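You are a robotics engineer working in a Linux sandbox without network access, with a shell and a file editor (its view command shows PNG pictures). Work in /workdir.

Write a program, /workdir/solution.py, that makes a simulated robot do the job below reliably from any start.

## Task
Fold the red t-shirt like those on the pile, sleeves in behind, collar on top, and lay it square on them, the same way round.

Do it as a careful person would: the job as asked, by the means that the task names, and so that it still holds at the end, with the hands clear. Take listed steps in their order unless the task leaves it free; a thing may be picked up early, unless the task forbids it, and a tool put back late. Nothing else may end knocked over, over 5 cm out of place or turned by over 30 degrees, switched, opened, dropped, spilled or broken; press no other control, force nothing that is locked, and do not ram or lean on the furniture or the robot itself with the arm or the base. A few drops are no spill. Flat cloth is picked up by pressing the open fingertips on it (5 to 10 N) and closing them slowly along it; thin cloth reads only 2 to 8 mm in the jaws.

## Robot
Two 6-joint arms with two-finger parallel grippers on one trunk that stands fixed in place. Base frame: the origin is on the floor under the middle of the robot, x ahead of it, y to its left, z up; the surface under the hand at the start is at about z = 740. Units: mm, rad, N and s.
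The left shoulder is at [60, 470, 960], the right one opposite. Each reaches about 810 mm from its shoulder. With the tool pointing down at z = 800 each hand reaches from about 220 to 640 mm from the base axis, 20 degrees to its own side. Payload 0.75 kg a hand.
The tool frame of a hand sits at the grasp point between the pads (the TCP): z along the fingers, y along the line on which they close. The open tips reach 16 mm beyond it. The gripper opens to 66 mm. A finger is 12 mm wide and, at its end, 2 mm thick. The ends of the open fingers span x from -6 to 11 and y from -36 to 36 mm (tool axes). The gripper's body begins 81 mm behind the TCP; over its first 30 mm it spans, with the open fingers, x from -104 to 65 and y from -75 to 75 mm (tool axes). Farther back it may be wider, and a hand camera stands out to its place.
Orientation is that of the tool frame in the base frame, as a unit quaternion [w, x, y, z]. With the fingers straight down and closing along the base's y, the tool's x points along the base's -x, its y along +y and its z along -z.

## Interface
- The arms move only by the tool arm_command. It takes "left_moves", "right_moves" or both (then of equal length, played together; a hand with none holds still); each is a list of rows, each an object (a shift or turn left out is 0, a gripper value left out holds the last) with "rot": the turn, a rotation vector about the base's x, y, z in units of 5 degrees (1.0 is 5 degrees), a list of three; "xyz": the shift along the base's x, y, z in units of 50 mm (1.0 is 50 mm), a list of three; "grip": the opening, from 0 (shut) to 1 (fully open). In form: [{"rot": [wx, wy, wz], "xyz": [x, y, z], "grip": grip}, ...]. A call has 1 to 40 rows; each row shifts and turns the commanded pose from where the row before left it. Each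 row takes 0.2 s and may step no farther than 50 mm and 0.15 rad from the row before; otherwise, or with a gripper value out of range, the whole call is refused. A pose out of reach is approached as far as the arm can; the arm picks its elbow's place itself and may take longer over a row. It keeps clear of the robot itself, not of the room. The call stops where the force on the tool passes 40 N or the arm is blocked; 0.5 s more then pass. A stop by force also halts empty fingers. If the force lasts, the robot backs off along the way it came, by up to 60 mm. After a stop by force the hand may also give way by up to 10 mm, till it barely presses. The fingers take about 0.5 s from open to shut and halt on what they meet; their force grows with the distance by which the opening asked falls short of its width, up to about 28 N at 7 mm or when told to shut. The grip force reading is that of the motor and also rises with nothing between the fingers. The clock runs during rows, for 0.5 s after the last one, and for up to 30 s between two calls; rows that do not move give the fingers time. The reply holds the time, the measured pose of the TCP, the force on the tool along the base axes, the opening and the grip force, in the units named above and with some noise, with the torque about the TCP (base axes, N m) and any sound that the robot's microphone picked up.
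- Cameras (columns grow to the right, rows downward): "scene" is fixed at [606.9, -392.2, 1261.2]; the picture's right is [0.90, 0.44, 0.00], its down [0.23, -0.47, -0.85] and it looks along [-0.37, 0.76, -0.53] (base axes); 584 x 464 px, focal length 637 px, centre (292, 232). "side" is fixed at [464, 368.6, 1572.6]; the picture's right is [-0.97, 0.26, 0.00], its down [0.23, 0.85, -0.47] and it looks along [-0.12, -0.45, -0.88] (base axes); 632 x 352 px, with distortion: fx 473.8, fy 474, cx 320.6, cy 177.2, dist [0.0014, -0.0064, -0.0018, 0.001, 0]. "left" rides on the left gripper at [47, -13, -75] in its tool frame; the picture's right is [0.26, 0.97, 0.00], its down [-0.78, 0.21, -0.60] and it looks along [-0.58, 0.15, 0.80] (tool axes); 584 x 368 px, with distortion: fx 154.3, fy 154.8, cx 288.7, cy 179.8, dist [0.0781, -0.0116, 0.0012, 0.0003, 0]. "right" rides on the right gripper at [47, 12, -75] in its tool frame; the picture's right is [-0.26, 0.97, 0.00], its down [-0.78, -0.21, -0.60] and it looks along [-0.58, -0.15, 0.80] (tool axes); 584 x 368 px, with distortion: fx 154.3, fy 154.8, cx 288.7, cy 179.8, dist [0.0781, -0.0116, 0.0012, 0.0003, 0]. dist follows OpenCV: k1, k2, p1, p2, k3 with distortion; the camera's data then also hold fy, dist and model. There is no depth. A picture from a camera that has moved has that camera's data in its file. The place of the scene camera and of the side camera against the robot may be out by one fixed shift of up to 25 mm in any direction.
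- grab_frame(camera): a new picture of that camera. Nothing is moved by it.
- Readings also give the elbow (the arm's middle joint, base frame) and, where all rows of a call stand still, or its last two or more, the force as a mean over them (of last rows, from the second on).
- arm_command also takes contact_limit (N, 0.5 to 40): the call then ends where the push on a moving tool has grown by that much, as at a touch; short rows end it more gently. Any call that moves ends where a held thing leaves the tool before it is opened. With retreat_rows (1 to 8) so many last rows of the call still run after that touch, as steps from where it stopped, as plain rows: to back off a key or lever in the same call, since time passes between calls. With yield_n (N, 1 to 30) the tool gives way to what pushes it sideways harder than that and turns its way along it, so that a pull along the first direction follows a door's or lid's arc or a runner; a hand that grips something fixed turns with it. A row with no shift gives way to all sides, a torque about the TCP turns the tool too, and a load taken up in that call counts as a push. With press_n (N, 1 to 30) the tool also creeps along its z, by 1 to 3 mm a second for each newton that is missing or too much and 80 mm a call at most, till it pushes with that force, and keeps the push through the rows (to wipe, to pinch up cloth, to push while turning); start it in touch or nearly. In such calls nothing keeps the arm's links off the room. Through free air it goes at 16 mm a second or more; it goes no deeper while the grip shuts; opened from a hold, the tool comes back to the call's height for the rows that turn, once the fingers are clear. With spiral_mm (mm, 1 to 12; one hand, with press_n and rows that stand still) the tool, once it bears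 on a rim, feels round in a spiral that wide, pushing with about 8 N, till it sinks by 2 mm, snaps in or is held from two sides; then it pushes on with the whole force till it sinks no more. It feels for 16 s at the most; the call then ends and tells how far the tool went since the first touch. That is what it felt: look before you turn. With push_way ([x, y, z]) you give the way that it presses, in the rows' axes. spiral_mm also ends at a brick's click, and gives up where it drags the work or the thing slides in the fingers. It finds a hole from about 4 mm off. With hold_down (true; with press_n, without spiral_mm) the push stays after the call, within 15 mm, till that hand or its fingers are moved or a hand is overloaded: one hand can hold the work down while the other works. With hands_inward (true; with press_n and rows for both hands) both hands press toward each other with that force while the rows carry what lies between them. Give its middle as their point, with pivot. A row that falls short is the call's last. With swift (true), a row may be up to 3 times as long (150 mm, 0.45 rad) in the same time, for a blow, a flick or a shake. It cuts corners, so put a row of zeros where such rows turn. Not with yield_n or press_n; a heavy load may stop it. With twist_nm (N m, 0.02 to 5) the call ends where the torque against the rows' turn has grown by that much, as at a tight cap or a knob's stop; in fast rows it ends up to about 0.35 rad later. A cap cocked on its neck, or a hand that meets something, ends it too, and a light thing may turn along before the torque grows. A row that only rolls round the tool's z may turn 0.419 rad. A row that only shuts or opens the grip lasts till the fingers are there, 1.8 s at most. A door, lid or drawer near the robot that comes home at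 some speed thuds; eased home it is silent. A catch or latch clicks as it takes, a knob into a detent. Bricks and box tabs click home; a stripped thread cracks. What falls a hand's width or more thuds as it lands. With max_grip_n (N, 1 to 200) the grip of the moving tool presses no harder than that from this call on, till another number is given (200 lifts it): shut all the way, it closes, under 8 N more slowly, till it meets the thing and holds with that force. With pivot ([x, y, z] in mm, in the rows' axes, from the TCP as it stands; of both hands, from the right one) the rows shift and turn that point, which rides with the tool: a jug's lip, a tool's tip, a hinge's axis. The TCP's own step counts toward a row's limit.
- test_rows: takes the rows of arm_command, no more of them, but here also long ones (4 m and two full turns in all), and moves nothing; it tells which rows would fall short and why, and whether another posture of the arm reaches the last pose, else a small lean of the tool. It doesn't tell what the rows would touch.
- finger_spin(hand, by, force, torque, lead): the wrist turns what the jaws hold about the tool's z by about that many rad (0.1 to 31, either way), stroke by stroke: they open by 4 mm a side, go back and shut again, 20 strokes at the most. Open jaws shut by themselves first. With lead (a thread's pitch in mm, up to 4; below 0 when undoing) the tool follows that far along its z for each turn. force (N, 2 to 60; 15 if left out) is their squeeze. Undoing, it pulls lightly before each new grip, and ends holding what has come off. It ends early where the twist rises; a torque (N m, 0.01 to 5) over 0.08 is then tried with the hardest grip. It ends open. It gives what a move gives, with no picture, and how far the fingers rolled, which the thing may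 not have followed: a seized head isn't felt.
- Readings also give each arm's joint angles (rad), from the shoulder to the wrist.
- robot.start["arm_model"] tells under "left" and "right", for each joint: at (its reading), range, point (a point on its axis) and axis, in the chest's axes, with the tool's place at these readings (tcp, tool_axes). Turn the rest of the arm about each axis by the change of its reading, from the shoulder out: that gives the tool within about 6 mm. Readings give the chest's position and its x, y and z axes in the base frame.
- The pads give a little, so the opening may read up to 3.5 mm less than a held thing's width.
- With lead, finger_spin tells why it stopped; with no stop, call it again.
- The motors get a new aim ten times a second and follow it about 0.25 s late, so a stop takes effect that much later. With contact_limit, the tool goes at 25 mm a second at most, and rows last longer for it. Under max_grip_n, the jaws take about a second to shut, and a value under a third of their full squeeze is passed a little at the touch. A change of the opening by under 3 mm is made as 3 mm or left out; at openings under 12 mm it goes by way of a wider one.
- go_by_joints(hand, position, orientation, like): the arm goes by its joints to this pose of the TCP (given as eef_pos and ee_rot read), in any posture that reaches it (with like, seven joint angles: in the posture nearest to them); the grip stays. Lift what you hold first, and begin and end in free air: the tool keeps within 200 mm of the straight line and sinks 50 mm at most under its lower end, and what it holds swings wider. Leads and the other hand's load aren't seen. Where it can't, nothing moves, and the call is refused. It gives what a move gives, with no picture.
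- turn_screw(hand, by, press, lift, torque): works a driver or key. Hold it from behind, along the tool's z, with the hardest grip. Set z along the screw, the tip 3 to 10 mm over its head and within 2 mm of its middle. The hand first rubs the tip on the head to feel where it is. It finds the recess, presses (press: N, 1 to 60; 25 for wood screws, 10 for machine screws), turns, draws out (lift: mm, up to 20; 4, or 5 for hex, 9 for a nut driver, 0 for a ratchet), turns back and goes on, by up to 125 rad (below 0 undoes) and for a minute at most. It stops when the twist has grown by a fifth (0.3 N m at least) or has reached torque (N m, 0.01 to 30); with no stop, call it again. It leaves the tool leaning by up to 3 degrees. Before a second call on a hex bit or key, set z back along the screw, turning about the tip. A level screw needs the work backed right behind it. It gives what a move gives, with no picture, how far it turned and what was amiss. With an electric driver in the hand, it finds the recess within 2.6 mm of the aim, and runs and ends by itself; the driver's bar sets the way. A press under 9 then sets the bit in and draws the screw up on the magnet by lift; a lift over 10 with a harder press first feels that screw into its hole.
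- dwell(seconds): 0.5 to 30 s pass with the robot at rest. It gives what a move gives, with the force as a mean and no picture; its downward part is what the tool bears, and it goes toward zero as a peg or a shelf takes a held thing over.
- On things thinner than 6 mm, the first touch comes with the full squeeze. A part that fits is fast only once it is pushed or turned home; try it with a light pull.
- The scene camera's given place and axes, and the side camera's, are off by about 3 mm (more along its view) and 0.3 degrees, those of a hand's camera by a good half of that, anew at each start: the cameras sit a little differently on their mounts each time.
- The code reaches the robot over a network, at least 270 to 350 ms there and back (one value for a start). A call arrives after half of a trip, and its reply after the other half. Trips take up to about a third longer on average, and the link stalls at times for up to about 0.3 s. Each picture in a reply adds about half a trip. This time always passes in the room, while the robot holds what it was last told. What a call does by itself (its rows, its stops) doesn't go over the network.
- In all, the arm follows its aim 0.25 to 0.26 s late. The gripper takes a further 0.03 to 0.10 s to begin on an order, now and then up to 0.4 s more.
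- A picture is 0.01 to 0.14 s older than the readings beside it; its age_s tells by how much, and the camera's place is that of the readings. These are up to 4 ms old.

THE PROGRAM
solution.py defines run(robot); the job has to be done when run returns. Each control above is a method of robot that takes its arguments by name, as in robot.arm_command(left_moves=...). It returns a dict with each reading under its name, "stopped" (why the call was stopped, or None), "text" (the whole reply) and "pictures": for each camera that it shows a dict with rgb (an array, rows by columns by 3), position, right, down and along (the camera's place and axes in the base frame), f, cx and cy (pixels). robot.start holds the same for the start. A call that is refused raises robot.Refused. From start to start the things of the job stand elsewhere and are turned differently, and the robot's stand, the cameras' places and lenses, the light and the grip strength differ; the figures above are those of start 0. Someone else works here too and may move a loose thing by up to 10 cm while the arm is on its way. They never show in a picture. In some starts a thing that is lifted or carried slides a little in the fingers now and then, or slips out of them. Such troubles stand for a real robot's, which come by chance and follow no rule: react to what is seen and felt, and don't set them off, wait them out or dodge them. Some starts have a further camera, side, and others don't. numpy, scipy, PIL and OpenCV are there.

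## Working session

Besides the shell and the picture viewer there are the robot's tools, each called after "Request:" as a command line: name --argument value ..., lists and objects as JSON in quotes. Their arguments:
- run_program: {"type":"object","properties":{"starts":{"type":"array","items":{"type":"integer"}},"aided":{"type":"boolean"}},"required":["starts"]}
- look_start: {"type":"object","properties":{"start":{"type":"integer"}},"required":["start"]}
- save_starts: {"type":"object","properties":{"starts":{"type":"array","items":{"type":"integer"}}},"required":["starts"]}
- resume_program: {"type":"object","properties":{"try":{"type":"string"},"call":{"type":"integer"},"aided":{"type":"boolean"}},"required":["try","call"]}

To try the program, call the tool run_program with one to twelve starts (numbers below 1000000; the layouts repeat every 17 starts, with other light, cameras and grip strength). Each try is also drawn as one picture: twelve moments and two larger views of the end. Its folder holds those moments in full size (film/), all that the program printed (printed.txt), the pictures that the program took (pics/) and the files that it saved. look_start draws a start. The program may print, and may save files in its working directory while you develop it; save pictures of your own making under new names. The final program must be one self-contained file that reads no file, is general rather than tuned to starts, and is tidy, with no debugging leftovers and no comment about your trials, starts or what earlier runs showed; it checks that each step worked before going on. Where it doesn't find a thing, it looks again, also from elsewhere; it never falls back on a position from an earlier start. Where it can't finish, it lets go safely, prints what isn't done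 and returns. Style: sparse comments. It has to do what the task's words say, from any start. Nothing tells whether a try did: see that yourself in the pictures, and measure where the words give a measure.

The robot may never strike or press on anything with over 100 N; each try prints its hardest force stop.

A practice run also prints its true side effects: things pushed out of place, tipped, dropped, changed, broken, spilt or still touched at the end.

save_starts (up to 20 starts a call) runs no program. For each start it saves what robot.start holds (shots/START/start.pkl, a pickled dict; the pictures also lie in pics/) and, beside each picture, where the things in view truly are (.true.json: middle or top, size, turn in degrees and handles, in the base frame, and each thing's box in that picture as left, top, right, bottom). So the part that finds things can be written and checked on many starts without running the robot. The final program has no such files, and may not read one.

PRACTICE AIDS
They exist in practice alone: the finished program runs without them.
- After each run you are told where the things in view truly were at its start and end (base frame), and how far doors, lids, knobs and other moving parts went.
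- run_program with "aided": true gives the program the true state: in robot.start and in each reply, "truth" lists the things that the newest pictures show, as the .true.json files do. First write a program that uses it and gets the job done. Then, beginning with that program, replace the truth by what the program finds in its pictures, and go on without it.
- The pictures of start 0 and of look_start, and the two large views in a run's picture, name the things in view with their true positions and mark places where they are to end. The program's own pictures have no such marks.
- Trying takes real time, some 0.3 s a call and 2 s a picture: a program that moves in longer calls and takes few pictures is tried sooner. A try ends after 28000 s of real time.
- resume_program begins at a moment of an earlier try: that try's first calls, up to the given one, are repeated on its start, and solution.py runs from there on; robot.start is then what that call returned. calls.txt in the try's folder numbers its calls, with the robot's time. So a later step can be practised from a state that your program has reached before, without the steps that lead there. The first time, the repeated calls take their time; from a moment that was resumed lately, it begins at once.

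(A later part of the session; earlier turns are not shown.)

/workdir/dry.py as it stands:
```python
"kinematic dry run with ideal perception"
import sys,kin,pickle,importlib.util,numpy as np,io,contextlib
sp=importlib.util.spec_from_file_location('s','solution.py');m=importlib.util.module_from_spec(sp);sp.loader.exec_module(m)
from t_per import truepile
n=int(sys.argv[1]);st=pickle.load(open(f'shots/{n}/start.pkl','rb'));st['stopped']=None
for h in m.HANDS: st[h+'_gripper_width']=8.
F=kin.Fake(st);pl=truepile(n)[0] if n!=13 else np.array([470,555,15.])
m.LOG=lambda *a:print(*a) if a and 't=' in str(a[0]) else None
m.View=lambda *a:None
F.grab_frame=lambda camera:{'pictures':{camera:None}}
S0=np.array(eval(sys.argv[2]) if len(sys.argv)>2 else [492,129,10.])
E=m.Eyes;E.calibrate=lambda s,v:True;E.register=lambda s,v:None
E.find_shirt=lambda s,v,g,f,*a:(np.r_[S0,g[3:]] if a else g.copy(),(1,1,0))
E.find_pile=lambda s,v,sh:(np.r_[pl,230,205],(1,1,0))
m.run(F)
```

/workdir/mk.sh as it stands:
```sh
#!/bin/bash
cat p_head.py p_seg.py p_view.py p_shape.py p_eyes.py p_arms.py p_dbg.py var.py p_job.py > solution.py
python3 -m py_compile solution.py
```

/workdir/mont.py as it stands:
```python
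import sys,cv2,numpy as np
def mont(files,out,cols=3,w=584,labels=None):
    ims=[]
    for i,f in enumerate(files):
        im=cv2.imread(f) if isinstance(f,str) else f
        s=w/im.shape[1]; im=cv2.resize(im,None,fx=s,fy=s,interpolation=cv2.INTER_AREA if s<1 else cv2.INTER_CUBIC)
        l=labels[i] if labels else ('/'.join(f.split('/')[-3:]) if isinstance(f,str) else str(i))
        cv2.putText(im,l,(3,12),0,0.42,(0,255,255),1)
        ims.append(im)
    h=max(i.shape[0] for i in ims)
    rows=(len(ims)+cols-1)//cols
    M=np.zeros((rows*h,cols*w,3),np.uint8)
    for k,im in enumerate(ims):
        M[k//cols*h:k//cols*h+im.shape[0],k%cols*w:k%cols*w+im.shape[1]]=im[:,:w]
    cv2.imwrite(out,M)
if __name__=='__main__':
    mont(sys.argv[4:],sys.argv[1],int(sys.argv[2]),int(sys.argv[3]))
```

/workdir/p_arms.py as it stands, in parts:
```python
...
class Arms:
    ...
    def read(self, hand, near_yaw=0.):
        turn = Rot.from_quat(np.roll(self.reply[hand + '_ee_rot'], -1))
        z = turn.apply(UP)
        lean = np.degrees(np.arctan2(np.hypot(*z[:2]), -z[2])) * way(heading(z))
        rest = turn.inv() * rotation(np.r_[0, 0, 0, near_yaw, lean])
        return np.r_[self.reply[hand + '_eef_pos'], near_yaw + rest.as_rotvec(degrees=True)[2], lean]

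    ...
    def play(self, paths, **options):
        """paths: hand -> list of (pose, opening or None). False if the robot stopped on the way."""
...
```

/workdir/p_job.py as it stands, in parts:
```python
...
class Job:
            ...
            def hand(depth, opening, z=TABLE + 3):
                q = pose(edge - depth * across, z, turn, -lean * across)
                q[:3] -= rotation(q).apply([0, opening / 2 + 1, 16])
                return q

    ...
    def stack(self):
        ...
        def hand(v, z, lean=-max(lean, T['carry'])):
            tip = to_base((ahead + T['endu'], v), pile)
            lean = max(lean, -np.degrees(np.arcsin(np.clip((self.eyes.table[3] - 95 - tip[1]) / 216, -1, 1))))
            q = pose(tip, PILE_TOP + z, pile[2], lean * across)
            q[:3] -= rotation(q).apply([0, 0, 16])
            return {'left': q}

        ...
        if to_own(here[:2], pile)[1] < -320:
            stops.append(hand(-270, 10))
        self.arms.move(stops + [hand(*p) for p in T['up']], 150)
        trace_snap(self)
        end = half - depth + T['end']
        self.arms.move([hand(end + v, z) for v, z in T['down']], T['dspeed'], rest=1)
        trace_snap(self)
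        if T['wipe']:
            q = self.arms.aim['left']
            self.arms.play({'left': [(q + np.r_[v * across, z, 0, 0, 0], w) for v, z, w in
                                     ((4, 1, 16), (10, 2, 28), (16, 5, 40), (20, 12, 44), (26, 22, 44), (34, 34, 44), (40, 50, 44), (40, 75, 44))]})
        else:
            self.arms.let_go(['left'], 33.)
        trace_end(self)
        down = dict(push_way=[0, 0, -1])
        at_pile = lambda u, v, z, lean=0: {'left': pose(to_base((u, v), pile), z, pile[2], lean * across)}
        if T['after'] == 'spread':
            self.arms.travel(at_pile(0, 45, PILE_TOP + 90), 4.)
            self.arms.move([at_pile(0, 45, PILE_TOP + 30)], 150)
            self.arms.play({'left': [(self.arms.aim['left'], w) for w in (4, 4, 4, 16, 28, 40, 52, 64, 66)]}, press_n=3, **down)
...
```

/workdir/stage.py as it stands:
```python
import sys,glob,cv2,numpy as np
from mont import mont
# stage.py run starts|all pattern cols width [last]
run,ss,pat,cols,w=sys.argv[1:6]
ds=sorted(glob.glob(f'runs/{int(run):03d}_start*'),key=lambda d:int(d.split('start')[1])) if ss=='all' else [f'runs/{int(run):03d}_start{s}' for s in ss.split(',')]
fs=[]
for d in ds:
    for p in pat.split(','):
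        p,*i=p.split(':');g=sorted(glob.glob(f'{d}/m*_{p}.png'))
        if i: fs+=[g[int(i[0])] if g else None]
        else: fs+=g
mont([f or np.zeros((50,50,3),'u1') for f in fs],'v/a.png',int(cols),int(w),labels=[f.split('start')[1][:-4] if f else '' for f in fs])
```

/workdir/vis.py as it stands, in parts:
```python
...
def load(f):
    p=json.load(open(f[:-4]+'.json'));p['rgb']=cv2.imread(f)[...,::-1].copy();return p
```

```bash
cd /workdir && sed -i 's/^E=m.Eyes;E.calibrate=lambda s,v:True/E=m.Eyes;E.calibrate=lambda s,v:setattr(s,"table",np.array([185,873,-199,738,0.])) or True/' dry.py && python3 -c "
import pickle;st=pickle.load(open('shots/0/start.pkl','rb'));print(st['arm_model']['left']['range'])" && cat kin.py | head -80 && for s in 0 1 2 3 4 5 6 7 8 9 11 12; do echo s$s; python3 dry.py $s 2>&1 | grep -E -A1 '!!!!|Error|error' | head -6 | cut -c1-150; done
```

```text
[[-3.05433, 3.05433], [-1.81514, 1.22173], [0.0, 0.0], [0.03491, 3.10669], [-3.05433, 3.05433], [-1.8326, 2.19911], [-3.05433, 3.05433]]
import numpy as np,pickle
from scipy.spatial.transform import Rotation as Rot
S=pickle.load(open('/workdir/shots/0/start.pkl','rb'))
def fk(h,q,M=S['arm_model']):
    m=M[h];R=np.eye(3);t=np.zeros(3);J=[];pts=[]
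    for i in range(7):
        a=np.array(m['axis'][i]);p=np.array(m['point'][i])+[0,0,960]
        J.append((R@a,R@p+t))
        if i==2: continue
        Ri=Rot.from_rotvec(a/np.linalg.norm(a)*(q[i]-m['at'][i])).as_matrix()
        t=t+R@(p-Ri@p);R=R@Ri
    P=R@(np.array(m['tcp'])+[0,0,960])+t
    return P,Rot.from_matrix(R@np.array(m['tool_axes']).T),J
def ik(h,P,R,q):
    q=np.array(q,float);rg=np.array(S['arm_model'][h]['range'])
    for it in range(60):
        p,r,J=fk(h,q);e=np.r_[P-p,200*(R*r.inv()).as_rotvec()]
        if np.linalg.norm(e)<.05:break
        A=np.array([np.r_[np.cross(a,p-o),200*a] for a,o in J]).T
        d=A.T@np.linalg.solve(A@A.T+100*np.eye(6),e);d*=min(1,.3/max(1e-9,np.abs(d).max()))
        q=np.clip(q+d,rg[:,0],rg[:,1])
    return q,np.linalg.norm(e)
BODY=np.array([[x,y,z] for x in(-104,-20,65) for y in(-75,0,75) for z in(-81,-111)]+[[60,0,-68],[-150,0,-130]],float)
class Fake:
    "kinematic stand-in for the robot: reports reach, joint and clearance trouble"
    class Refused(Exception):pass
    def __init__(s,start=S,verbose=True):
        s.start=dict(start);s.v=verbose
        s.q={h:np.array(start[h+'_joint angles']) for h in('left','right')}
        s.c={h:(np.array(start[h+'_eef_pos']),Rot.from_quat(np.roll(start[h+'_ee_rot'],-1))) for h in s.q}
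        s.t=0;s.st=dict(start)
    def arm_command(s,left_moves=None,right_moves=None,**kw):
        n=0
        for h,rows in(('left',left_moves),('right',right_moves)):
            if not rows:continue
            n=len(rows);assert n<=40
            worst=0;dq=0;clear=1e9;reach=0;qs=[]
            for r in rows:
                d=np.array(r.get('xyz',[0,0,0]))*50;w=np.radians(np.array(r.get('rot',[0,0,0]))*5)
                k=3 if kw.get('swift') else 1
                assert np.linalg.norm(d)<=50*k and np.linalg.norm(w)<=.15*k,(d,w)
                p,R=s.c[h];p=p+d;R=Rot.from_rotvec(w)*R;s.c[h]=(p,R)
                q,e=ik(h,p,R,s.q[h]);dq=max(dq,np.abs(q-s.q[h]).max());s.q[h]=q;worst=max(worst,e);qs.append(q)
                B=R.apply(BODY)+p
                clear=min(clear,np.maximum(B[:,0]-180,B[:,2]-833).min(),(B[:,2]-742).min(),(740-B[:,1]).min(),(865-B[:,0]).min())
                J=fk(h,q)[2];reach=max(reach,np.linalg.norm(J[5][1]-J[1][1]))
            qs=np.array(qs)
            if s.v:print(f'   [{h}] rows {n} ikerr {worst:.1f} dq {dq:.2f} clear {clear:.0f} reach {reach:.0f} q4 {qs[:,4].min():.2f}..{qs[:,4].max():.2f} q5 {qs[:,5].min():.2f}..{qs[:,5].max():.2f} q6 {qs[:,6].min():.2f}..{qs[:,6].max():.2f}','!!!!' if worst>1 or clear<12 or dq>.4 else '')
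            s.st[h+'_eef_pos']=list(np.round(s.c[h][0],1));s.st[h+'_ee_rot']=list(np.roll(s.c[h][1].as_quat(),1));s.st[h+'_joint angles']=list(s.q[h])
        s.t+=n*.2+.85;s.st['clock']=round(s.t,1)
        return dict(s.st)
    def grab_frame(s,camera): return dict(s.st)
    def dwell(s,seconds): return dict(s.st)
s0
   [left] rows 8 ikerr 0.0 dq 0.07 clear -23 reach 439 q4 0.23..0.27 q5 0.92..1.15 q6 -0.33..-0.29 !!!!
  stack        t=126.6 real=1  | l [437.4 638.8 890.6] e[ 0.  0. -0.] Fz 0.0 w 8.0 0.1
   [left] rows 20 ikerr 0.0 dq 0.11 clear -18 reach 524 q4 -0.00..0.22 q5 1.15..1.77 q6 -1.77..-0.33 !!!!
  shoot        t=131.4 real=1  | l [ 443.  547. 1110.] e[0. 0. 0.] Fz 0.0 w 8.0 0.1
s1
   [left] rows 12 ikerr 0.0 dq 0.13 clear 8 reach 397 q4 0.08..0.89 q5 0.82..1.38 q6 -0.65..-0.33 !!!!
  stack        t=124.5 real=1  | l [391.8 631.1 816. ] e[-0. -0.  0.] Fz -1.0 w 8.0 0.0
   [left] rows 8 ikerr 0.0 dq 0.08 clear -32 reach 406 q4 0.06..0.08 q5 0.83..1.07 q6 -0.41..-0.34 !!!!
  stack        t=127.0 real=1  | l [383.5 670.2 891. ] e[-0. -0.  0.] Fz -1.0 w 8.0 0.0
   [left] rows 19 ikerr 0.0 dq 0.11 clear -26 reach 485 q4 -0.00..0.06 q5 1.08..1.73 q6 -1.86..-0.43 !!!!
  shoot        t=131.6 real=1  | l [ 382.  564. 1110.] e[0. 0. 0.] Fz -1.0 w 8.0 0.0
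s2
   [left] rows 8 ikerr 0.0 dq 0.08 clear -26 reach 395 q4 0.05..0.06 q5 0.80..1.06 q6 -0.51..-0.44 !!!!
  stack        t=127.2 real=1  | l [367.7 673.4 891. ] e[0. 0. 0.] Fz -0.2 w 8.0 0.0
   [left] rows 19 ikerr 0.0 dq 0.11 clear -21 reach 471 q4 -0.00..0.05 q5 1.07..1.72 q6 -1.93..-0.54 !!!!
  shoot        t=131.8 real=1  | l [ 355.  581. 1110.] e[0. 0. 0.] Fz -0.2 w 8.0 0.0
s3
   [left] rows 8 ikerr 0.0 dq 0.07 clear -19 reach 433 q4 0.01..0.01 q5 0.86..1.10 q6 -0.53..-0.45 !!!!
  stack        t=126.6 real=1  | l [413.1 681.  891. ] e[-0. -0.  0.] Fz -0.2 w 8.0 0.0
   [left] rows 18 ikerr 0.0 dq 0.11 clear -16 reach 493 q4 -0.00..0.01 q5 1.11..1.73 q6 -1.88..-0.56 !!!!
  shoot        t=131.0 real=1  | l [ 391.  574. 1110.] e[0. 0. 0.] Fz -0.2 w 8.0 0.0
s4
   [left] rows 8 ikerr 0.0 dq 0.07 clear -15 reach 444 q4 0.07..0.08 q5 0.91..1.15 q6 -0.61..-0.55 !!!!
  stack        t=125.6 real=1  | l [426.4 668.6 891. ] e[ 0. -0.  0.] Fz 0.7 w 8.0 0.1
   [left] rows 17 ikerr 0.0 dq 0.11 clear -14 reach 495 q4 -0.00..0.06 q5 1.16..1.73 q6 -1.85..-0.63 !!!!
  shoot        t=129.8 real=1  | l [ 397.  566. 1110.] e[0. 0. 0.] Fz 0.7 w 8.0 0.1
s5
   [left] rows 12 ikerr 0.0 dq 0.11 clear 4 reach 471 q4 0.16..0.74 q5 0.97..1.27 q6 -0.27..-0.13 !!!!
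  stack        t=124.1 real=1  | l [484.9 616.4 815.9] e[ 0. -0.  0.] Fz -0.5 w 8.0 0.2
   [left] rows 3 ikerr 0.0 dq 0.00 clear 4 reach 453 q4 0.16..0.16 q5 0.97..0.97 q6 -0.13..-0.13 !!!!
  let_go       t=125.6 real=1  | l [484.9 616.4 816.9] e[ 0. -0.  0.] Fz -0.5 w 8.0 0.2
   [left] rows 4 ikerr 0.0 dq 0.07 clear 4 reach 467 q4 0.15..0.16 q5 0.99..1.15 q6 -0.13..-0.10 !!!!
  let_go       t=127.2 real=1  | l [484.9 616.4 886.9] e[ 0. -0.  0.] Fz -0.5 w 8.0 0.2
s6
   [left] rows 9 ikerr 0.0 dq 0.12 clear 7 reach 368 q4 0.20..0.89 q5 0.81..1.13 q6 -0.56..-0.32 !!!!
  stack        t=122.5 real=1  | l [379.  613.2 815.8] e[ 0.  0. -0.] Fz 0.5 w 8.0 0.1
   [left] rows 8 ikerr 0.0 dq 0.08 clear -31 reach 385 q4 0.16..0.20 q5 0.81..1.06 q6 -0.38..-0.33 !!!!
  stack        t=125.0 real=1  | l [366.  651.  890.8] e[ 0. -0. -0.] Fz 0.5 w 8.0 0.1
   [left] rows 20 ikerr 0.0 dq 0.10 clear -26 reach 479 q4 -0.00..0.16 q5 1.07..1.72 q6 -1.78..-0.39 !!!!
  shoot        t=129.8 real=1  | l [ 381.  537. 1110.] e[0. 0. 0.] Fz 0.5 w 8.0 0.1
s7
   [left] rows 8 ikerr 0.0 dq 0.07 clear -17 reach 470 q4 0.03..0.04 q5 0.94..1.18 q6 -0.54..-0.48 !!!!
  stack        t=125.8 real=1  | l [457.6 676.2 891. ] e[0. 0. 0.] Fz -0.4 w 8.0 0.0
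   [left] rows 18 ikerr 0.0 dq 0.11 clear -17 reach 520 q4 -0.00..0.03 q5 1.19..1.76 q6 -1.85..-0.57 !!!!
  shoot        t=130.2 real=1  | l [ 430.  574. 1110.] e[0. 0. 0.] Fz -0.4 w 8.0 0.0
s8
   [left] rows 8 ikerr 0.0 dq 0.07 clear -4 reach 421 q4 0.16..0.19 q5 0.91..1.16 q6 -0.63..-0.59 !!!!
  stack        t=127.2 real=1  | l [400.4 649.6 890.8] e[0. 0. 0.] Fz -0.6 w 8.0 0.1
   [left] rows 18 ikerr 0.0 dq 0.10 clear -1 reach 480 q4 -0.00..0.15 q5 1.17..1.72 q6 -1.84..-0.64 !!!!
  shoot        t=131.6 real=1  | l [ 378.  556. 1110.] e[0. 0. 0.] Fz -0.6 w 8.0 0.1
s9
   [left] rows 8 ikerr 0.0 dq 0.07 clear 2 reach 412 q4 0.21..0.25 q5 0.92..1.18 q6 -0.67..-0.64 !!!!
  stack        t=127.2 real=1  | l [390.6 638.4 890.6] e[-0. -0.  0.] Fz -0.4 w 8.0 0.0
   [left] rows 18 ikerr 0.0 dq 0.10 clear 5 reach 474 q4 -0.00..0.20 q5 1.18..1.72 q6 -1.85..-0.67 !!!!
  shoot        t=131.6 real=1  | l [ 368.  559. 1110.] e[0. 0. 0.] Fz -0.4 w 8.0 0.0
s11
   [left] rows 10 ikerr 0.0 dq 0.12 clear 11 reach 410 q4 0.09..0.77 q5 0.85..1.40 q6 -0.54..-0.35 !!!!
  stack        t=123.3 real=1  | l [407.4 629.4 816. ] e[-0. -0.  0.] Fz 0.5 w 8.0 0.0
   [left] rows 8 ikerr 0.0 dq 0.07 clear -28 reach 420 q4 0.07..0.09 q5 0.86..1.10 q6 -0.43..-0.36 !!!!
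  stack        t=125.8 real=1  | l [400.5 668.8 891. ] e[ 0. -0.  0.] Fz 0.5 w 8.0 0.0
   [left] rows 19 ikerr 0.0 dq 0.11 clear -23 reach 493 q4 -0.00..0.07 q5 1.11..1.73 q6 -1.81..-0.45 !!!!
  shoot        t=130.4 real=1  | l [ 397.  552. 1110.] e[0. 0. 0.] Fz 0.5 w 8.0 0.0
s12
```

```bash
cd /workdir && python3 - <<'E'
s=open('p_job.py').read()
s=s.replace("""            lean = max(lean, -np.degrees(np.arcsin(np.clip((self.eyes.table[3] - 95 - tip[1]) / 216, -1, 1))))
""","""            room = self.eyes.table[3] - 95 - tip[1]
            lean = max(lean, -np.degrees(np.arcsin(np.clip(min(room / 216, room / 100), -1, 1))))
""")
s=s.replace("""            q = self.arms.aim['left']
            self.arms.play({'left': [(q + np.r_[v * across, z, 0, 0, 0], w) for v, z, w in
                                     ((4, 1, 16), (10, 2, 28), (16, 5, 40), (20, 12, 44), (26, 22, 44), (34, 34, 44), (40, 50, 44), (40, 75, 44))]})
""","""            self.arms.play({'left': [(hand(end + v, 18 + z)['left'], w) for v, z, w in
                                     ((4, 1, 16), (10, 2, 28), (15, 5, 36), (19, 12, 36), (24, 22, 36), (30, 34, 36), (33, 50, 36), (26, 75, 36))]})
""")
open('p_job.py','w').write(s)
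E
./mk.sh; for s in 0 1 2 3 4 5 6 7 8 9 11 12; do echo s$s; python3 dry.py $s 2>&1 | grep -E -A1 '!!!!|Error|error' | head -6 | cut -c1-150; done
```

```text
s0
   [left] rows 8 ikerr 0.0 dq 0.08 clear -0 reach 434 q4 0.08..0.24 q5 0.91..1.11 q6 -0.27..-0.16 !!!!
  stack        t=126.6 real=1  | l [442.3 623.7 890.9] e[ 0. -0. -0.] Fz 0.0 w 8.0 0.1
   [left] rows 20 ikerr 0.0 dq 0.12 clear 7 reach 524 q4 -0.00..0.10 q5 1.12..1.77 q6 -1.77..-0.19 !!!!
  shoot        t=131.4 real=1  | l [ 443.  547. 1110.] e[0. 0. 0.] Fz 0.0 w 8.0 0.1
s1
   [left] rows 12 ikerr 0.0 dq 0.13 clear 8 reach 397 q4 0.08..0.89 q5 0.82..1.38 q6 -0.65..-0.33 !!!!
  stack        t=124.5 real=1  | l [391.8 631.1 816. ] e[-0. -0.  0.] Fz -1.0 w 8.0 0.0
   [left] rows 8 ikerr 0.0 dq 0.10 clear 2 reach 390 q4 -0.24..0.05 q5 0.82..1.00 q6 -0.31..-0.07 !!!!
  stack        t=127.0 real=1  | l [387.  653.6 890.9] e[-0. -0.  0.] Fz -1.0 w 8.0 0.0
   [left] rows 19 ikerr 0.0 dq 0.14 clear 6 reach 485 q4 -0.14..-0.00 q5 1.01..1.73 q6 -1.86..-0.19 !!!!
  shoot        t=131.6 real=1  | l [ 382.  564. 1110.] e[0. 0. 0.] Fz -1.0 w 8.0 0.0
s2
   [left] rows 8 ikerr 0.0 dq 0.11 clear 10 reach 373 q4 -0.29..0.04 q5 0.78..0.96 q6 -0.41..-0.13 !!!!
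  stack        t=127.2 real=1  | l [369.8 656.2 890.8] e[ 0. -0. -0.] Fz -0.2 w 8.0 0.0
s3
s4
s5
   [left] rows 12 ikerr 0.0 dq 0.11 clear 4 reach 471 q4 0.16..0.74 q5 0.97..1.27 q6 -0.27..-0.13 !!!!
  stack        t=124.1 real=1  | l [484.9 616.4 815.9] e[ 0. -0.  0.] Fz -0.5 w 8.0 0.2
   [left] rows 3 ikerr 0.0 dq 0.00 clear 4 reach 453 q4 0.16..0.16 q5 0.97..0.97 q6 -0.13..-0.13 !!!!
  let_go       t=125.6 real=1  | l [484.9 616.4 816.9] e[ 0. -0.  0.] Fz -0.5 w 8.0 0.2
   [left] rows 4 ikerr 0.0 dq 0.07 clear 4 reach 467 q4 0.15..0.16 q5 0.99..1.15 q6 -0.13..-0.10 !!!!
  let_go       t=127.2 real=1  | l [484.9 616.4 886.9] e[ 0. -0.  0.] Fz -0.5 w 8.0 0.2
s6
   [left] rows 9 ikerr 0.0 dq 0.12 clear 7 reach 368 q4 0.20..0.89 q5 0.81..1.13 q6 -0.56..-0.32 !!!!
  stack        t=122.5 real=1  | l [379.  613.2 815.8] e[ 0.  0. -0.] Fz 0.5 w 8.0 0.1
   [left] rows 8 ikerr 0.0 dq 0.09 clear -7 reach 377 q4 0.00..0.18 q5 0.80..1.02 q6 -0.30..-0.18 !!!!
  stack        t=125.0 real=1  | l [371.1 636.  891. ] e[-0. -0.  0.] Fz 0.5 w 8.0 0.1
   [left] rows 20 ikerr 0.0 dq 0.11 clear -0 reach 479 q4 -0.00..0.04 q5 1.03..1.72 q6 -1.78..-0.23 !!!!
  shoot        t=129.8 real=1  | l [ 381.  537. 1110.] e[0. 0. 0.] Fz 0.5 w 8.0 0.1
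s7
s8
s9
s11
   [left] rows 10 ikerr 0.0 dq 0.12 clear 11 reach 410 q4 0.09..0.77 q5 0.85..1.40 q6 -0.54..-0.35 !!!!
  stack        t=123.3 real=1  | l [407.4 629.4 816. ] e[-0. -0.  0.] Fz 0.5 w 8.0 0.0
   [left] rows 8 ikerr 0.0 dq 0.09 clear 5 reach 404 q4 -0.22..0.06 q5 0.84..1.02 q6 -0.33..-0.11 !!!!
  stack        t=125.8 real=1  | l [403.4 652.2 890.9] e[ 0. -0. -0.] Fz 0.5 w 8.0 0.0
   [left] rows 19 ikerr 0.0 dq 0.13 clear 10 reach 493 q4 -0.12..-0.00 q5 1.03..1.73 q6 -1.81..-0.23 !!!!
  shoot        t=130.4 real=1  | l [ 397.  552. 1110.] e[0. 0. 0.] Fz 0.5 w 8.0 0.0
s12
```

Request:
run_program --starts '[0,1,2,3,4,5,6,7,8,9,11,12]' --aided true

```text
start 0: the program ran to its end; ended at 183 s after 91 calls; force stops 0; side effects: none; picture: runs/011_start0/film.png
truly, at the start (base frame, mm): red t-shirt middle [514.0, 132.0, 742.0], its own corners (two of the hem, then the upper outer ends) [[226.0, 266.0, 742.0], [290.0, -93.0, 743.0], [687.0, -117.0, 743.0], [591.0, 424.0, 743.0]], the middle of its top edge [735.0, 170.0, 742.0], 100% lying open; folded red t-shirt middle [463.0, 547.0, 771.0], turned -72.0 degrees; folded red t-shirt middle [473.0, 560.0, 750.0], turned -74.0 degrees
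truly, at the end (base frame, mm): red t-shirt middle [478.0, 507.0, 787.0], its own corners (two of the hem, then the upper outer ends) [[518.0, 583.0, 785.0], [601.0, 469.0, 757.0], [561.0, 527.0, 793.0], [519.0, 527.0, 787.0]], the middle of its top edge [600.0, 528.0, 784.0], 28% lying open; folded red t-shirt middle [463.0, 547.0, 771.0], turned -72.0 degrees; folded red t-shirt middle [473.0, 560.0, 750.0], turned -74.0 degrees

start 1: the program ran to its end; ended at 209 s after 100 calls; force stops 1, the hardest at 42 N; side effects: none; picture: runs/011_start1/film.png
truly, at the start (base frame, mm): red t-shirt middle [514.0, 132.0, 742.0], its own corners (two of the hem, then the upper outer ends) [[226.0, 266.0, 742.0], [290.0, -93.0, 743.0], [687.0, -117.0, 743.0], [591.0, 424.0, 743.0]], the middle of its top edge [735.0, 170.0, 742.0], 100% lying open; folded red t-shirt middle [402.0, 564.0, 771.0], turned -78.0 degrees; folded red t-shirt middle [413.0, 577.0, 750.0], turned -81.0 degrees
truly, at the end (base frame, mm): red t-shirt middle [406.0, 548.0, 797.0], its own corners (two of the hem, then the upper outer ends) [[488.0, 671.0, 792.0], [519.0, 522.0, 787.0], [445.0, 609.0, 791.0], [438.0, 580.0, 789.0]], the middle of its top edge [518.0, 572.0, 783.0], 26% lying open; folded red t-shirt middle [402.0, 564.0, 771.0], turned -78.0 degrees; folded red t-shirt middle [413.0, 577.0, 750.0], turned -81.0 degrees

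start 2: the program ran to its end; ended at 193 s after 94 calls; force stops 0; side effects: none; picture: runs/011_start2/film.png
truly, at the start (base frame, mm): red t-shirt middle [514.0, 132.0, 742.0], its own corners (two of the hem, then the upper outer ends) [[226.0, 266.0, 742.0], [290.0, -93.0, 743.0], [687.0, -117.0, 743.0], [591.0, 424.0, 743.0]], the middle of its top edge [735.0, 170.0, 742.0], 100% lying open; folded red t-shirt middle [375.0, 581.0, 771.0], turned -83.0 degrees; folded red t-shirt middle [387.0, 590.0, 750.0], turned -86.0 degrees
truly, at the end (base frame, mm): red t-shirt middle [376.0, 546.0, 789.0], its own corners (two of the hem, then the upper outer ends) [[437.0, 647.0, 783.0], [465.0, 445.0, 753.0], [451.0, 447.0, 764.0], [431.0, 556.0, 796.0]], the middle of its top edge [475.0, 539.0, 783.0], 29% lying open; folded red t-shirt middle [375.0, 581.0, 771.0], turned -83.0 degrees; folded red t-shirt middle [387.0, 590.0, 750.0], turned -86.0 degrees

start 3: the program ran to its end; ended at 217 s after 99 calls; force stops 1, the hardest at 40 N; side effects: none; picture: runs/011_start3/film.png
truly, at the start (base frame, mm): red t-shirt middle [514.0, 132.0, 742.0], its own corners (two of the hem, then the upper outer ends) [[226.0, 266.0, 742.0], [290.0, -93.0, 743.0], [687.0, -117.0, 743.0], [591.0, 424.0, 743.0]], the middle of its top edge [735.0, 170.0, 742.0], 100% lying open; folded red t-shirt middle [411.0, 574.0, 771.0], turned -89.0 degrees; folded red t-shirt middle [420.0, 577.0, 750.0], turned -92.0 degrees
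truly, at the end (base frame, mm): red t-shirt middle [412.0, 552.0, 794.0], its own corners (two of the hem, then the upper outer ends) [[488.0, 630.0, 783.0], [510.0, 470.0, 789.0], [481.0, 543.0, 789.0], [468.0, 565.0, 787.0]], the middle of its top edge [529.0, 547.0, 783.0], 29% lying open; folded red t-shirt middle [411.0, 574.0, 771.0], turned -89.0 degrees; folded red t-shirt middle [420.0, 578.0, 750.0], turned -92.0 degrees

start 4: the program ran to its end; ended at 198 s after 94 calls; force stops 0; side effects: none; picture: runs/011_start4/film.png
truly, at the start (base frame, mm): red t-shirt middle [514.0, 132.0, 742.0], its own corners (two of the hem, then the upper outer ends) [[226.0, 266.0, 742.0], [290.0, -93.0, 743.0], [687.0, -116.0, 743.0], [591.0, 424.0, 743.0]], the middle of its top edge [734.0, 171.0, 742.0], 100% lying open; folded red t-shirt middle [417.0, 566.0, 771.0], turned -93.0 degrees; folded red t-shirt middle [426.0, 566.0, 750.0], turned -96.0 degrees
truly, at the end (base frame, mm): red t-shirt middle [419.0, 555.0, 793.0], its own corners (two of the hem, then the upper outer ends) [[534.0, 605.0, 792.0], [520.0, 473.0, 792.0], [481.0, 572.0, 787.0], [465.0, 552.0, 787.0]], the middle of its top edge [532.0, 567.0, 786.0], 29% lying open; folded red t-shirt middle [417.0, 566.0, 771.0], turned -93.0 degrees; folded red t-shirt middle [426.0, 566.0, 750.0], turned -96.0 degrees

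start 5: the program ran to its end; ended at 195 s after 92 calls; force stops 0; side effects: none; picture: runs/011_start5/film.png
truly, at the start (base frame, mm): red t-shirt middle [514.0, 132.0, 742.0], its own corners (two of the hem, then the upper outer ends) [[226.0, 266.0, 742.0], [290.0, -93.0, 743.0], [687.0, -117.0, 743.0], [591.0, 424.0, 743.0]], the middle of its top edge [735.0, 170.0, 742.0], 100% lying open; folded red t-shirt middle [503.0, 555.0, 771.0], turned -70.0 degrees; folded red t-shirt middle [511.0, 567.0, 750.0], turned -72.0 degrees
truly, at the end (base frame, mm): red t-shirt middle [336.0, 330.0, 772.0], its own corners (two of the hem, then the upper outer ends) [[264.0, 443.0, 755.0], [394.0, 375.0, 751.0], [303.0, 372.0, 754.0], [329.0, 403.0, 745.0]], the middle of its top edge [387.0, 314.0, 756.0], 16% lying open; folded red t-shirt middle [500.0, 556.0, 771.0], turned -69.0 degrees; folded red t-shirt middle [509.0, 567.0, 750.0], turned -72.0 degrees

start 6: the program ran to its end; ended at 181 s after 91 calls; force stops 2, the hardest at 43 N; side effects: none; picture: runs/011_start6/film.png
truly, at the start (base frame, mm): red t-shirt middle [514.0, 132.0, 742.0], its own corners (two of the hem, then the upper outer ends) [[226.0, 266.0, 742.0], [290.0, -93.0, 743.0], [687.0, -117.0, 743.0], [591.0, 424.0, 743.0]], the middle of its top edge [735.0, 170.0, 742.0], 100% lying open; folded red t-shirt middle [401.0, 537.0, 771.0], turned -71.0 degrees; folded red t-shirt middle [410.0, 549.0, 750.0], turned -74.0 degrees
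truly, at the end (base frame, mm): red t-shirt middle [340.0, 346.0, 777.0], its own corners (two of the hem, then the upper outer ends) [[279.0, 429.0, 742.0], [372.0, 382.0, 747.0], [353.0, 397.0, 748.0], [379.0, 365.0, 763.0]], the middle of its top edge [432.0, 346.0, 744.0], 16% lying open; folded red t-shirt middle [400.0, 538.0, 771.0], turned -71.0 degrees; folded red t-shirt middle [410.0, 549.0, 750.0], turned -74.0 degrees

start 7: the program ran to its end; ended at 205 s after 100 calls; force stops 0; side effects: none; picture: runs/011_start7/film.png
truly, at the start (base frame, mm): red t-shirt middle [514.0, 132.0, 742.0], its own corners (two of the hem, then the upper outer ends) [[226.0, 266.0, 742.0], [290.0, -93.0, 743.0], [687.0, -117.0, 743.0], [591.0, 424.0, 743.0]], the middle of its top edge [735.0, 170.0, 742.0], 100% lying open; folded red t-shirt middle [450.0, 574.0, 771.0], turned -92.0 degrees; folded red t-shirt middle [459.0, 576.0, 750.0], turned -94.0 degrees
truly, at the end (base frame, mm): red t-shirt middle [447.0, 557.0, 795.0], its own corners (two of the hem, then the upper outer ends) [[536.0, 617.0, 785.0], [565.0, 474.0, 776.0], [489.0, 565.0, 791.0], [482.0, 527.0, 786.0]], the middle of its top edge [553.0, 549.0, 788.0], 26% lying open; folded red t-shirt middle [450.0, 575.0, 771.0], turned -92.0 degrees; folded red t-shirt middle [459.0, 576.0, 750.0], turned -94.0 degrees

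start 8: the program ran to its end; ended at 193 s after 92 calls; force stops 0; side effects: none; picture: runs/011_start8/film.png
truly, at the start (base frame, mm): red t-shirt middle [514.0, 132.0, 742.0], its own corners (two of the hem, then the upper outer ends) [[226.0, 266.0, 742.0], [290.0, -93.0, 743.0], [687.0, -117.0, 743.0], [591.0, 424.0, 743.0]], the middle of its top edge [735.0, 170.0, 742.0], 100% lying open; folded red t-shirt middle [398.0, 556.0, 771.0], turned -89.0 degrees
truly, at the end (base frame, mm): red t-shirt middle [409.0, 550.0, 798.0], its own corners (two of the hem, then the upper outer ends) [[497.0, 594.0, 784.0], [506.0, 465.0, 790.0], [469.0, 589.0, 806.0], [456.0, 536.0, 791.0]], the middle of its top edge [517.0, 537.0, 783.0], 26% lying open; folded red t-shirt middle [398.0, 556.0, 771.0], turned -89.0 degrees; folded red t-shirt middle [407.0, 560.0, 750.0], turned -91.0 degrees

start 9: the program ran to its end; ended at 191 s after 91 calls; force stops 1, the hardest at 40 N; side effects: none; picture: runs/011_start9/film.png
truly, at the start (base frame, mm): red t-shirt middle [514.0, 132.0, 742.0], its own corners (two of the hem, then the upper outer ends) [[226.0, 266.0, 742.0], [290.0, -93.0, 743.0], [687.0, -117.0, 743.0], [591.0, 424.0, 743.0]], the middle of its top edge [735.0, 170.0, 742.0], 100% lying open; folded red t-shirt middle [388.0, 559.0, 771.0], turned -89.0 degrees; folded red t-shirt middle [397.0, 563.0, 750.0], turned -91.0 degrees
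truly, at the end (base frame, mm): red t-shirt middle [386.0, 521.0, 788.0], its own corners (two of the hem, then the upper outer ends) [[467.0, 597.0, 783.0], [503.0, 455.0, 776.0], [433.0, 491.0, 786.0], [424.0, 509.0, 787.0]], the middle of its top edge [492.0, 527.0, 785.0], 28% lying open; folded red t-shirt middle [388.0, 559.0, 771.0], turned -89.0 degrees; folded red t-shirt middle [397.0, 563.0, 750.0], turned -91.0 degrees

start 11: the program ran to its end; ended at 202 s after 96 calls; force stops 1, the hardest at 40 N; side effects: none; picture: runs/011_start11/film.png
truly, at the start (base frame, mm): red t-shirt middle [514.0, 132.0, 742.0], its own corners (two of the hem, then the upper outer ends) [[226.0, 266.0, 742.0], [290.0, -93.0, 743.0], [687.0, -117.0, 743.0], [591.0, 424.0, 743.0]], the middle of its top edge [735.0, 170.0, 742.0], 100% lying open; folded red t-shirt middle [417.0, 552.0, 771.0], turned -80.0 degrees; folded red t-shirt middle [428.0, 565.0, 750.0], turned -83.0 degrees
truly, at the end (base frame, mm): red t-shirt middle [417.0, 531.0, 795.0], its own corners (two of the hem, then the upper outer ends) [[470.0, 579.0, 783.0], [520.0, 455.0, 771.0], [495.0, 465.0, 791.0], [472.0, 528.0, 799.0]], the middle of its top edge [514.0, 539.0, 783.0], 27% lying open; folded red t-shirt middle [417.0, 552.0, 771.0], turned -80.0 degrees; folded red t-shirt middle [428.0, 565.0, 750.0], turned -83.0 degrees

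start 12: the program ran to its end; ended at 209 s after 92 calls; force stops 0; side effects: none; picture: runs/011_start12/film.png
truly, at the start (base frame, mm): red t-shirt middle [514.0, 132.0, 742.0], its own corners (two of the hem, then the upper outer ends) [[226.0, 266.0, 742.0], [290.0, -93.0, 743.0], [687.0, -117.0, 743.0], [591.0, 424.0, 743.0]], the middle of its top edge [735.0, 170.0, 742.0], 100% lying open; folded red t-shirt middle [533.0, 557.0, 771.0], turned -81.0 degrees; folded red t-shirt middle [545.0, 569.0, 750.0], turned -84.0 degrees
truly, at the end (base frame, mm): red t-shirt middle [519.0, 516.0, 792.0], its own corners (two of the hem, then the upper outer ends) [[577.0, 513.0, 783.0], [641.0, 459.0, 757.0], [570.0, 527.0, 816.0], [566.0, 515.0, 801.0]], the middle of its top edge [627.0, 519.0, 788.0], 24% lying open; folded red t-shirt middle [533.0, 558.0, 771.0], turned -81.0 degrees
```

```bash
cd /workdir && python3 stage.py 11 all f3:-1,end:0,end:-1 6 300 && python3 tr.py 11 | cut -c1-200 | sed 's/cams.*//' | grep -v "^   end.*xxxx"
```

```text
== 0 LAYOUT 0 {'after': 'spread'} 
   look 3  [263.2  20.5   3.  243.4 115.7 112.1 125.1  62.2  77.5  90.8] sides [184. 236. 224. 209.] top 780.0 corners [[268, 132], [276, -52], [512, -61], [475, 160]]
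   end sides [209. 213. 229. 186.] top 828.0 pile moved [0. 0. 0.] corners [[-91, 77], [-115, -131], [94, -174], [94, 56]] z [795. 783. 748. 786.] neck [123. -60.]
   end sides [206. 214. 229. 192.] top 821.0 pile moved [0. 0. 0.] corners [[-96, 74], [-116, -131], [94, -173], [95, 56]] z [802. 782. 749. 785.] neck [124. -60.]
== 1 LAYOUT 1 {'up': ((-200, 70), (-160, 125), (-100, 150)), 'down': ((-110, 140), (-60, 110), (-27, 70), (-7, 35), (0, 18)), 'after': 'back', 'end': 20, '
   look 3  [267.4  41.8  -3.9 247.  102.8 115.5 114.8  88.9  88.   92.7] sides [231. 223. 210. 194.] top 781.0 corners [[274, -51], [504, -74], [501, 149], [291, 142]]
      stack        t=178.4 real=1557 stopped in row 12 (left hand): the force on the tool passed its limit at 42 N (the readings are from after the stop);
   end sides [200. 212. 221. 167.] top 834.0 pile moved [0. 0. 0.] corners [[-73, 77], [-103, -121], [109, -118], [92, 102]] z [797. 794. 789. 800.] neck [115. -16.]
   end sides [200. 212. 221. 165.] top 833.0 pile moved [0. 0. 0.] corners [[-72, 77], [-103, -121], [109, -119], [92, 101]] z [798. 793. 789. 800.] neck [115. -16.]
== 2 LAYOUT 2 {'up': ((-220, 80), (-170, 180), (-100, 190)), 'down': ((-135, 150), (-85, 120), (-40, 80), (-12, 40), (0, 18)), 'after': 'spread'} 
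   look 3  [254.5  33.    3.3 257.1 102.8 105.8 101.2  98.3  88.4 100.3] sides [194. 225. 211. 214.] top 780.0 corners [[275, 137], [283, -57], [508, -59], [489, 151]]
   end sides [211. 190. 259. 180.] top 846.0 pile moved [0. 0. 0.] corners [[-92, 91], [-106, -120], [74, -180], [88, 78]] z [802. 788. 750. 794.] neck [ 94. -54.]
   end sides [212. 191. 258. 188.] top 833.0 pile moved [0. 0. 0.] corners [[-93, 92], [-106, -120], [75, -180], [94, 77]] z [799. 789. 751. 790.] neck [ 94. -54.]
== 3 LAYOUT 3 {'up': ((-200, 70), (-160, 125), (-100, 150)), 'down': ((-110, 140), (-60, 110), (-27, 70), (-7, 35), (0, 18)), 'dspeed': 260, 'after': 'back
   look 3  [248.8  19.2  10.7 252.  110.8 113.8 114.5  73.7  86.1  94.3] sides [193. 236. 217. 194.] top 783.0 corners [[254, 135], [279, -56], [513, -25], [443, 180]]
      stack        t=185.7 real=1509 stopped in row 10 (left hand): the force on the tool passed its limit at 40 N (the readings are from after the stop);
   end sides [213. 255. 183. 211.] top 837.0 pile moved [0. 0. 0.] corners [[-105, -122], [106, -149], [86, 106], [-96, 89]] z [782. 775. 806. 796.] neck [118. -29.]
   end sides [213. 255. 183. 211.] top 837.0 pile moved [0. 0. 0.] corners [[-105, -122], [106, -149], [86, 106], [-96, 89]] z [782. 774. 806. 796.] neck [118. -29.]
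== 4 LAYOUT 4 {'scoop': (25, -10, 25, 42, 6), 'after': 'spread'} 
   look 3  [260.3  44.7  -4.  251.5  96.1 104.3 109.6  85.9  92.9  98.8] sides [223. 215. 201. 186.] top 779.0 corners [[262, -45], [483, -71], [481, 144], [280, 140]]
   end sides [210. 241. 163. 199.] top 830.0 pile moved [0. 0. 0.] corners [[-110, -113], [98, -137], [90, 104], [-71, 82]] z [803. 788. 786. 792.] neck [117.  -9.]
   end sides [201. 237. 190. 193.] top 821.0 pile moved [0. 0. 0.] corners [[-102, -111], [97, -132], [103, 105], [-86, 82]] z [811. 749. 790. 791.] neck [115.   7.]
== 5 LAYOUT 5 {'scoop': (25, -10, 25, 42, 6), 'up': ((-200, 70), (-160, 125), (-100, 150)), 'down': ((-110, 140), (-60, 110), (-27, 70), (-7, 35), (0, 18))
   look 3  [256.   40.1   0.3 251.5  96.5 102.8 108.1  96.3  92.   95.3] sides [183. 225. 206. 223.] top 783.0 corners [[273, 127], [265, -56], [490, -58], [495, 148]]
   end sides [238. 119. 185.  65.] top 1077.0 pile moved [0. 0. 0.] corners [[-318, -46], [-221, -263], [-136, -179], [-253, -35]] z [750. 857. 743. 747.] neck [-207. -196.]
   end sides [224. 148. 193.  92.] top 850.0 pile moved [0. 0. 0.] corners [[-335, -69], [-251, -277], [-138, -181], [-253, -26]] z [757. 745. 745. 751.] neck [-191. -187.]
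== 6 LAYOUT 6 {'scoop': (45, -12, 15, 42, 14), 'dspeed': 260, 'after': 'back', 'end': 20} 
   look 3  [270.9  36.   -1.9 244.7  99.8 105.9 108.6  94.1  98.8 124.2] sides [198. 215. 231. 225.] top 778.0 corners [[281, 136], [280, -62], [493, -94], [506, 137]]
      stack        t=151.1 real=1156 stopped in row 9 (left hand): the force on the tool passed its limit at 42 N (the readings are from after the stop); 
      stack        t=153.6 real=1187 stopped in row 4 (left hand): the force on the tool passed its limit at 43 N (the readings are from after the stop); 
   end sides [167. 138. 150. 123.] top 1110.0 pile moved [-1.  1.  0.] corners [[-201, -86], [-174, -251], [-38, -225], [-78, -80]] z [779. 878. 932. 783.] neck [ -64. -187.]
   end sides [184. 176.  78. 210.] top 860.0 pile moved [-1.  1.  0.] corners [[-184, -62], [-203, -245], [-27, -236], [0, -163]] z [755. 746. 742. 745.] neck [ -32. -192.]
== 7 LAYOUT 7 {'scoop': (45, -12, 15, 42, 14), 'up': ((-200, 70), (-160, 125), (-100, 150)), 'down': ((-110, 140), (-60, 110), (-27, 70), (-7, 35), (0, 18)
   look 3  [259.5  36.9   0.4 260.2  99.4 110.5 118.3  93.   97.7 106.8] sides [199. 203. 238. 215.] top 781.0 corners [[276, 130], [280, -69], [483, -80], [489, 158]]
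   end sides [187. 212. 191. 194.] top 827.0 pile moved [0. 1. 0.] corners [[-104, -108], [79, -142], [105, 68], [-85, 85]] z [818. 788. 813. 795.] neck [104. -26.]
   end sides [203. 195. 195. 195.] top 827.0 pile moved [0. 1. 0.] corners [[-102, -106], [99, -124], [108, 71], [-86, 89]] z [821. 764. 819. 800.] neck [104. -22.]
== 8 LAYOUT 8 {'scoop': (55, -12, 45, 68, 25), 'after': 'back', 'end': 20} 
      pinch        t=112.1 real=899 stopped in row 4 (left hand): the held thing left the tool; the commanded pose is now the measured one | l [475.8 111.
   look 3  [270.   28.1   0.4 247.4 103.7 102.1 106.   72.1  90.9 108.8] sides [182. 219. 223. 223.] top 780.0 corners [[274, 131], [284, -51], [501, -81], [497, 142]]
   end sides [205. 205. 225. 181.] top 843.0 pile moved [0. 0. 0.] corners [[-70, 103], [-97, -100], [106, -129], [111, 96]] z [788. 797. 794. 786.] neck [119. -21.]
   end sides [205. 205. 225. 181.] top 843.0 pile moved [0. 0. 0.] corners [[-70, 103], [-97, -100], [106, -129], [111, 96]] z [788. 797. 794. 786.] neck [119. -21.]
== 9 LAYOUT 9 {'scoop': (55, -12, 45, 68, 25), 'up': ((-200, 70), (-160, 125), (-100, 150)), 'down': ((-110, 140), (-60, 110), (-27, 70), (-7, 35), (0, 18)
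   look 3  [261.5  29.3   3.1 249.8 104.9 111.  112.3  91.2  98.8 111.2] sides [197. 220. 229. 199.] top 782.0 corners [[278, 132], [278, -65], [498, -72], [476, 156]]
      stack        t=158.7 real=1324 stopped in row 9 (left hand): the force on the tool passed its limit at 40 N (the readings are from after the stop); 
   end sides [207. 206. 240. 193.] top 824.0 pile moved [0. 0. 0.] corners [[-105, 65], [-106, -142], [99, -154], [87, 86]] z [805. 789. 764. 808.] neck [100. -38.]
   end sides [208. 205. 234. 202.] top 817.0 pile moved [0. 0. 0.] corners [[-109, 66], [-105, -142], [99, -152], [92, 82]] z [802. 791. 768. 808.] neck [103. -34.]
== 11 LAYOUT 11 {'scoop': (45, -12, 15, 42, 14), 'up': ((-220, 80), (-170, 180), (-100, 190)), 'down': ((-135, 150), (-85, 120), (-40, 80), (-12, 40), (0, 1
   look 3  [255.2  34.3  -3.4 251.8 101.  104.1 116.4  84.8  90.8  99.5] sides [211. 218. 220. 193.] top 782.0 corners [[266, -59], [475, -86], [490, 131], [270, 134]]
      stack        t=170.4 real=1484 stopped in row 9 (left hand): the force on the tool passed its limit at 40 N (the readings are from after the stop); 
   end sides [212. 187. 237. 171.] top 840.0 pile moved [0. 0. 0.] corners [[-98, 91], [-105, -121], [81, -143], [73, 94]] z [791. 782. 775. 782.] neck [ 93. -30.]
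   end sides [212. 187. 237. 171.] top 840.0 pile moved [0. 0. 0.] corners [[-98, 91], [-105, -121], [81, -143], [73, 94]] z [791. 782. 775. 782.] neck [ 93. -30.]
== 12 LAYOUT 12 {'dspeed': 260, 'wipe': 0, 'ahead': -10, 'after': 'spread', 'xff': 18} 
   look 3  [256.   47.4  -3.  265.7  83.4  96.9  89.1  90.1 101.  104.4] sides [178. 196. 205. 202.] top 783.0 corners [[286, 131], [282, -47], [476, -74], [488, 131]]
   end sides [194. 197. 213. 129.] top 838.0 pile moved [0. 1. 0.] corners [[-83, 66], [-119, -125], [77, -146], [47, 64]] z [796. 800. 753. 801.] neck [ 89. -54.]
   end sides [207. 200. 220. 128.] top 827.0 pile moved [0. 1. 0.] corners [[-76, 77], [-121, -126], [78, -147], [52, 72]] z [801. 794. 753. 792.] neck [ 87. -53.]
```

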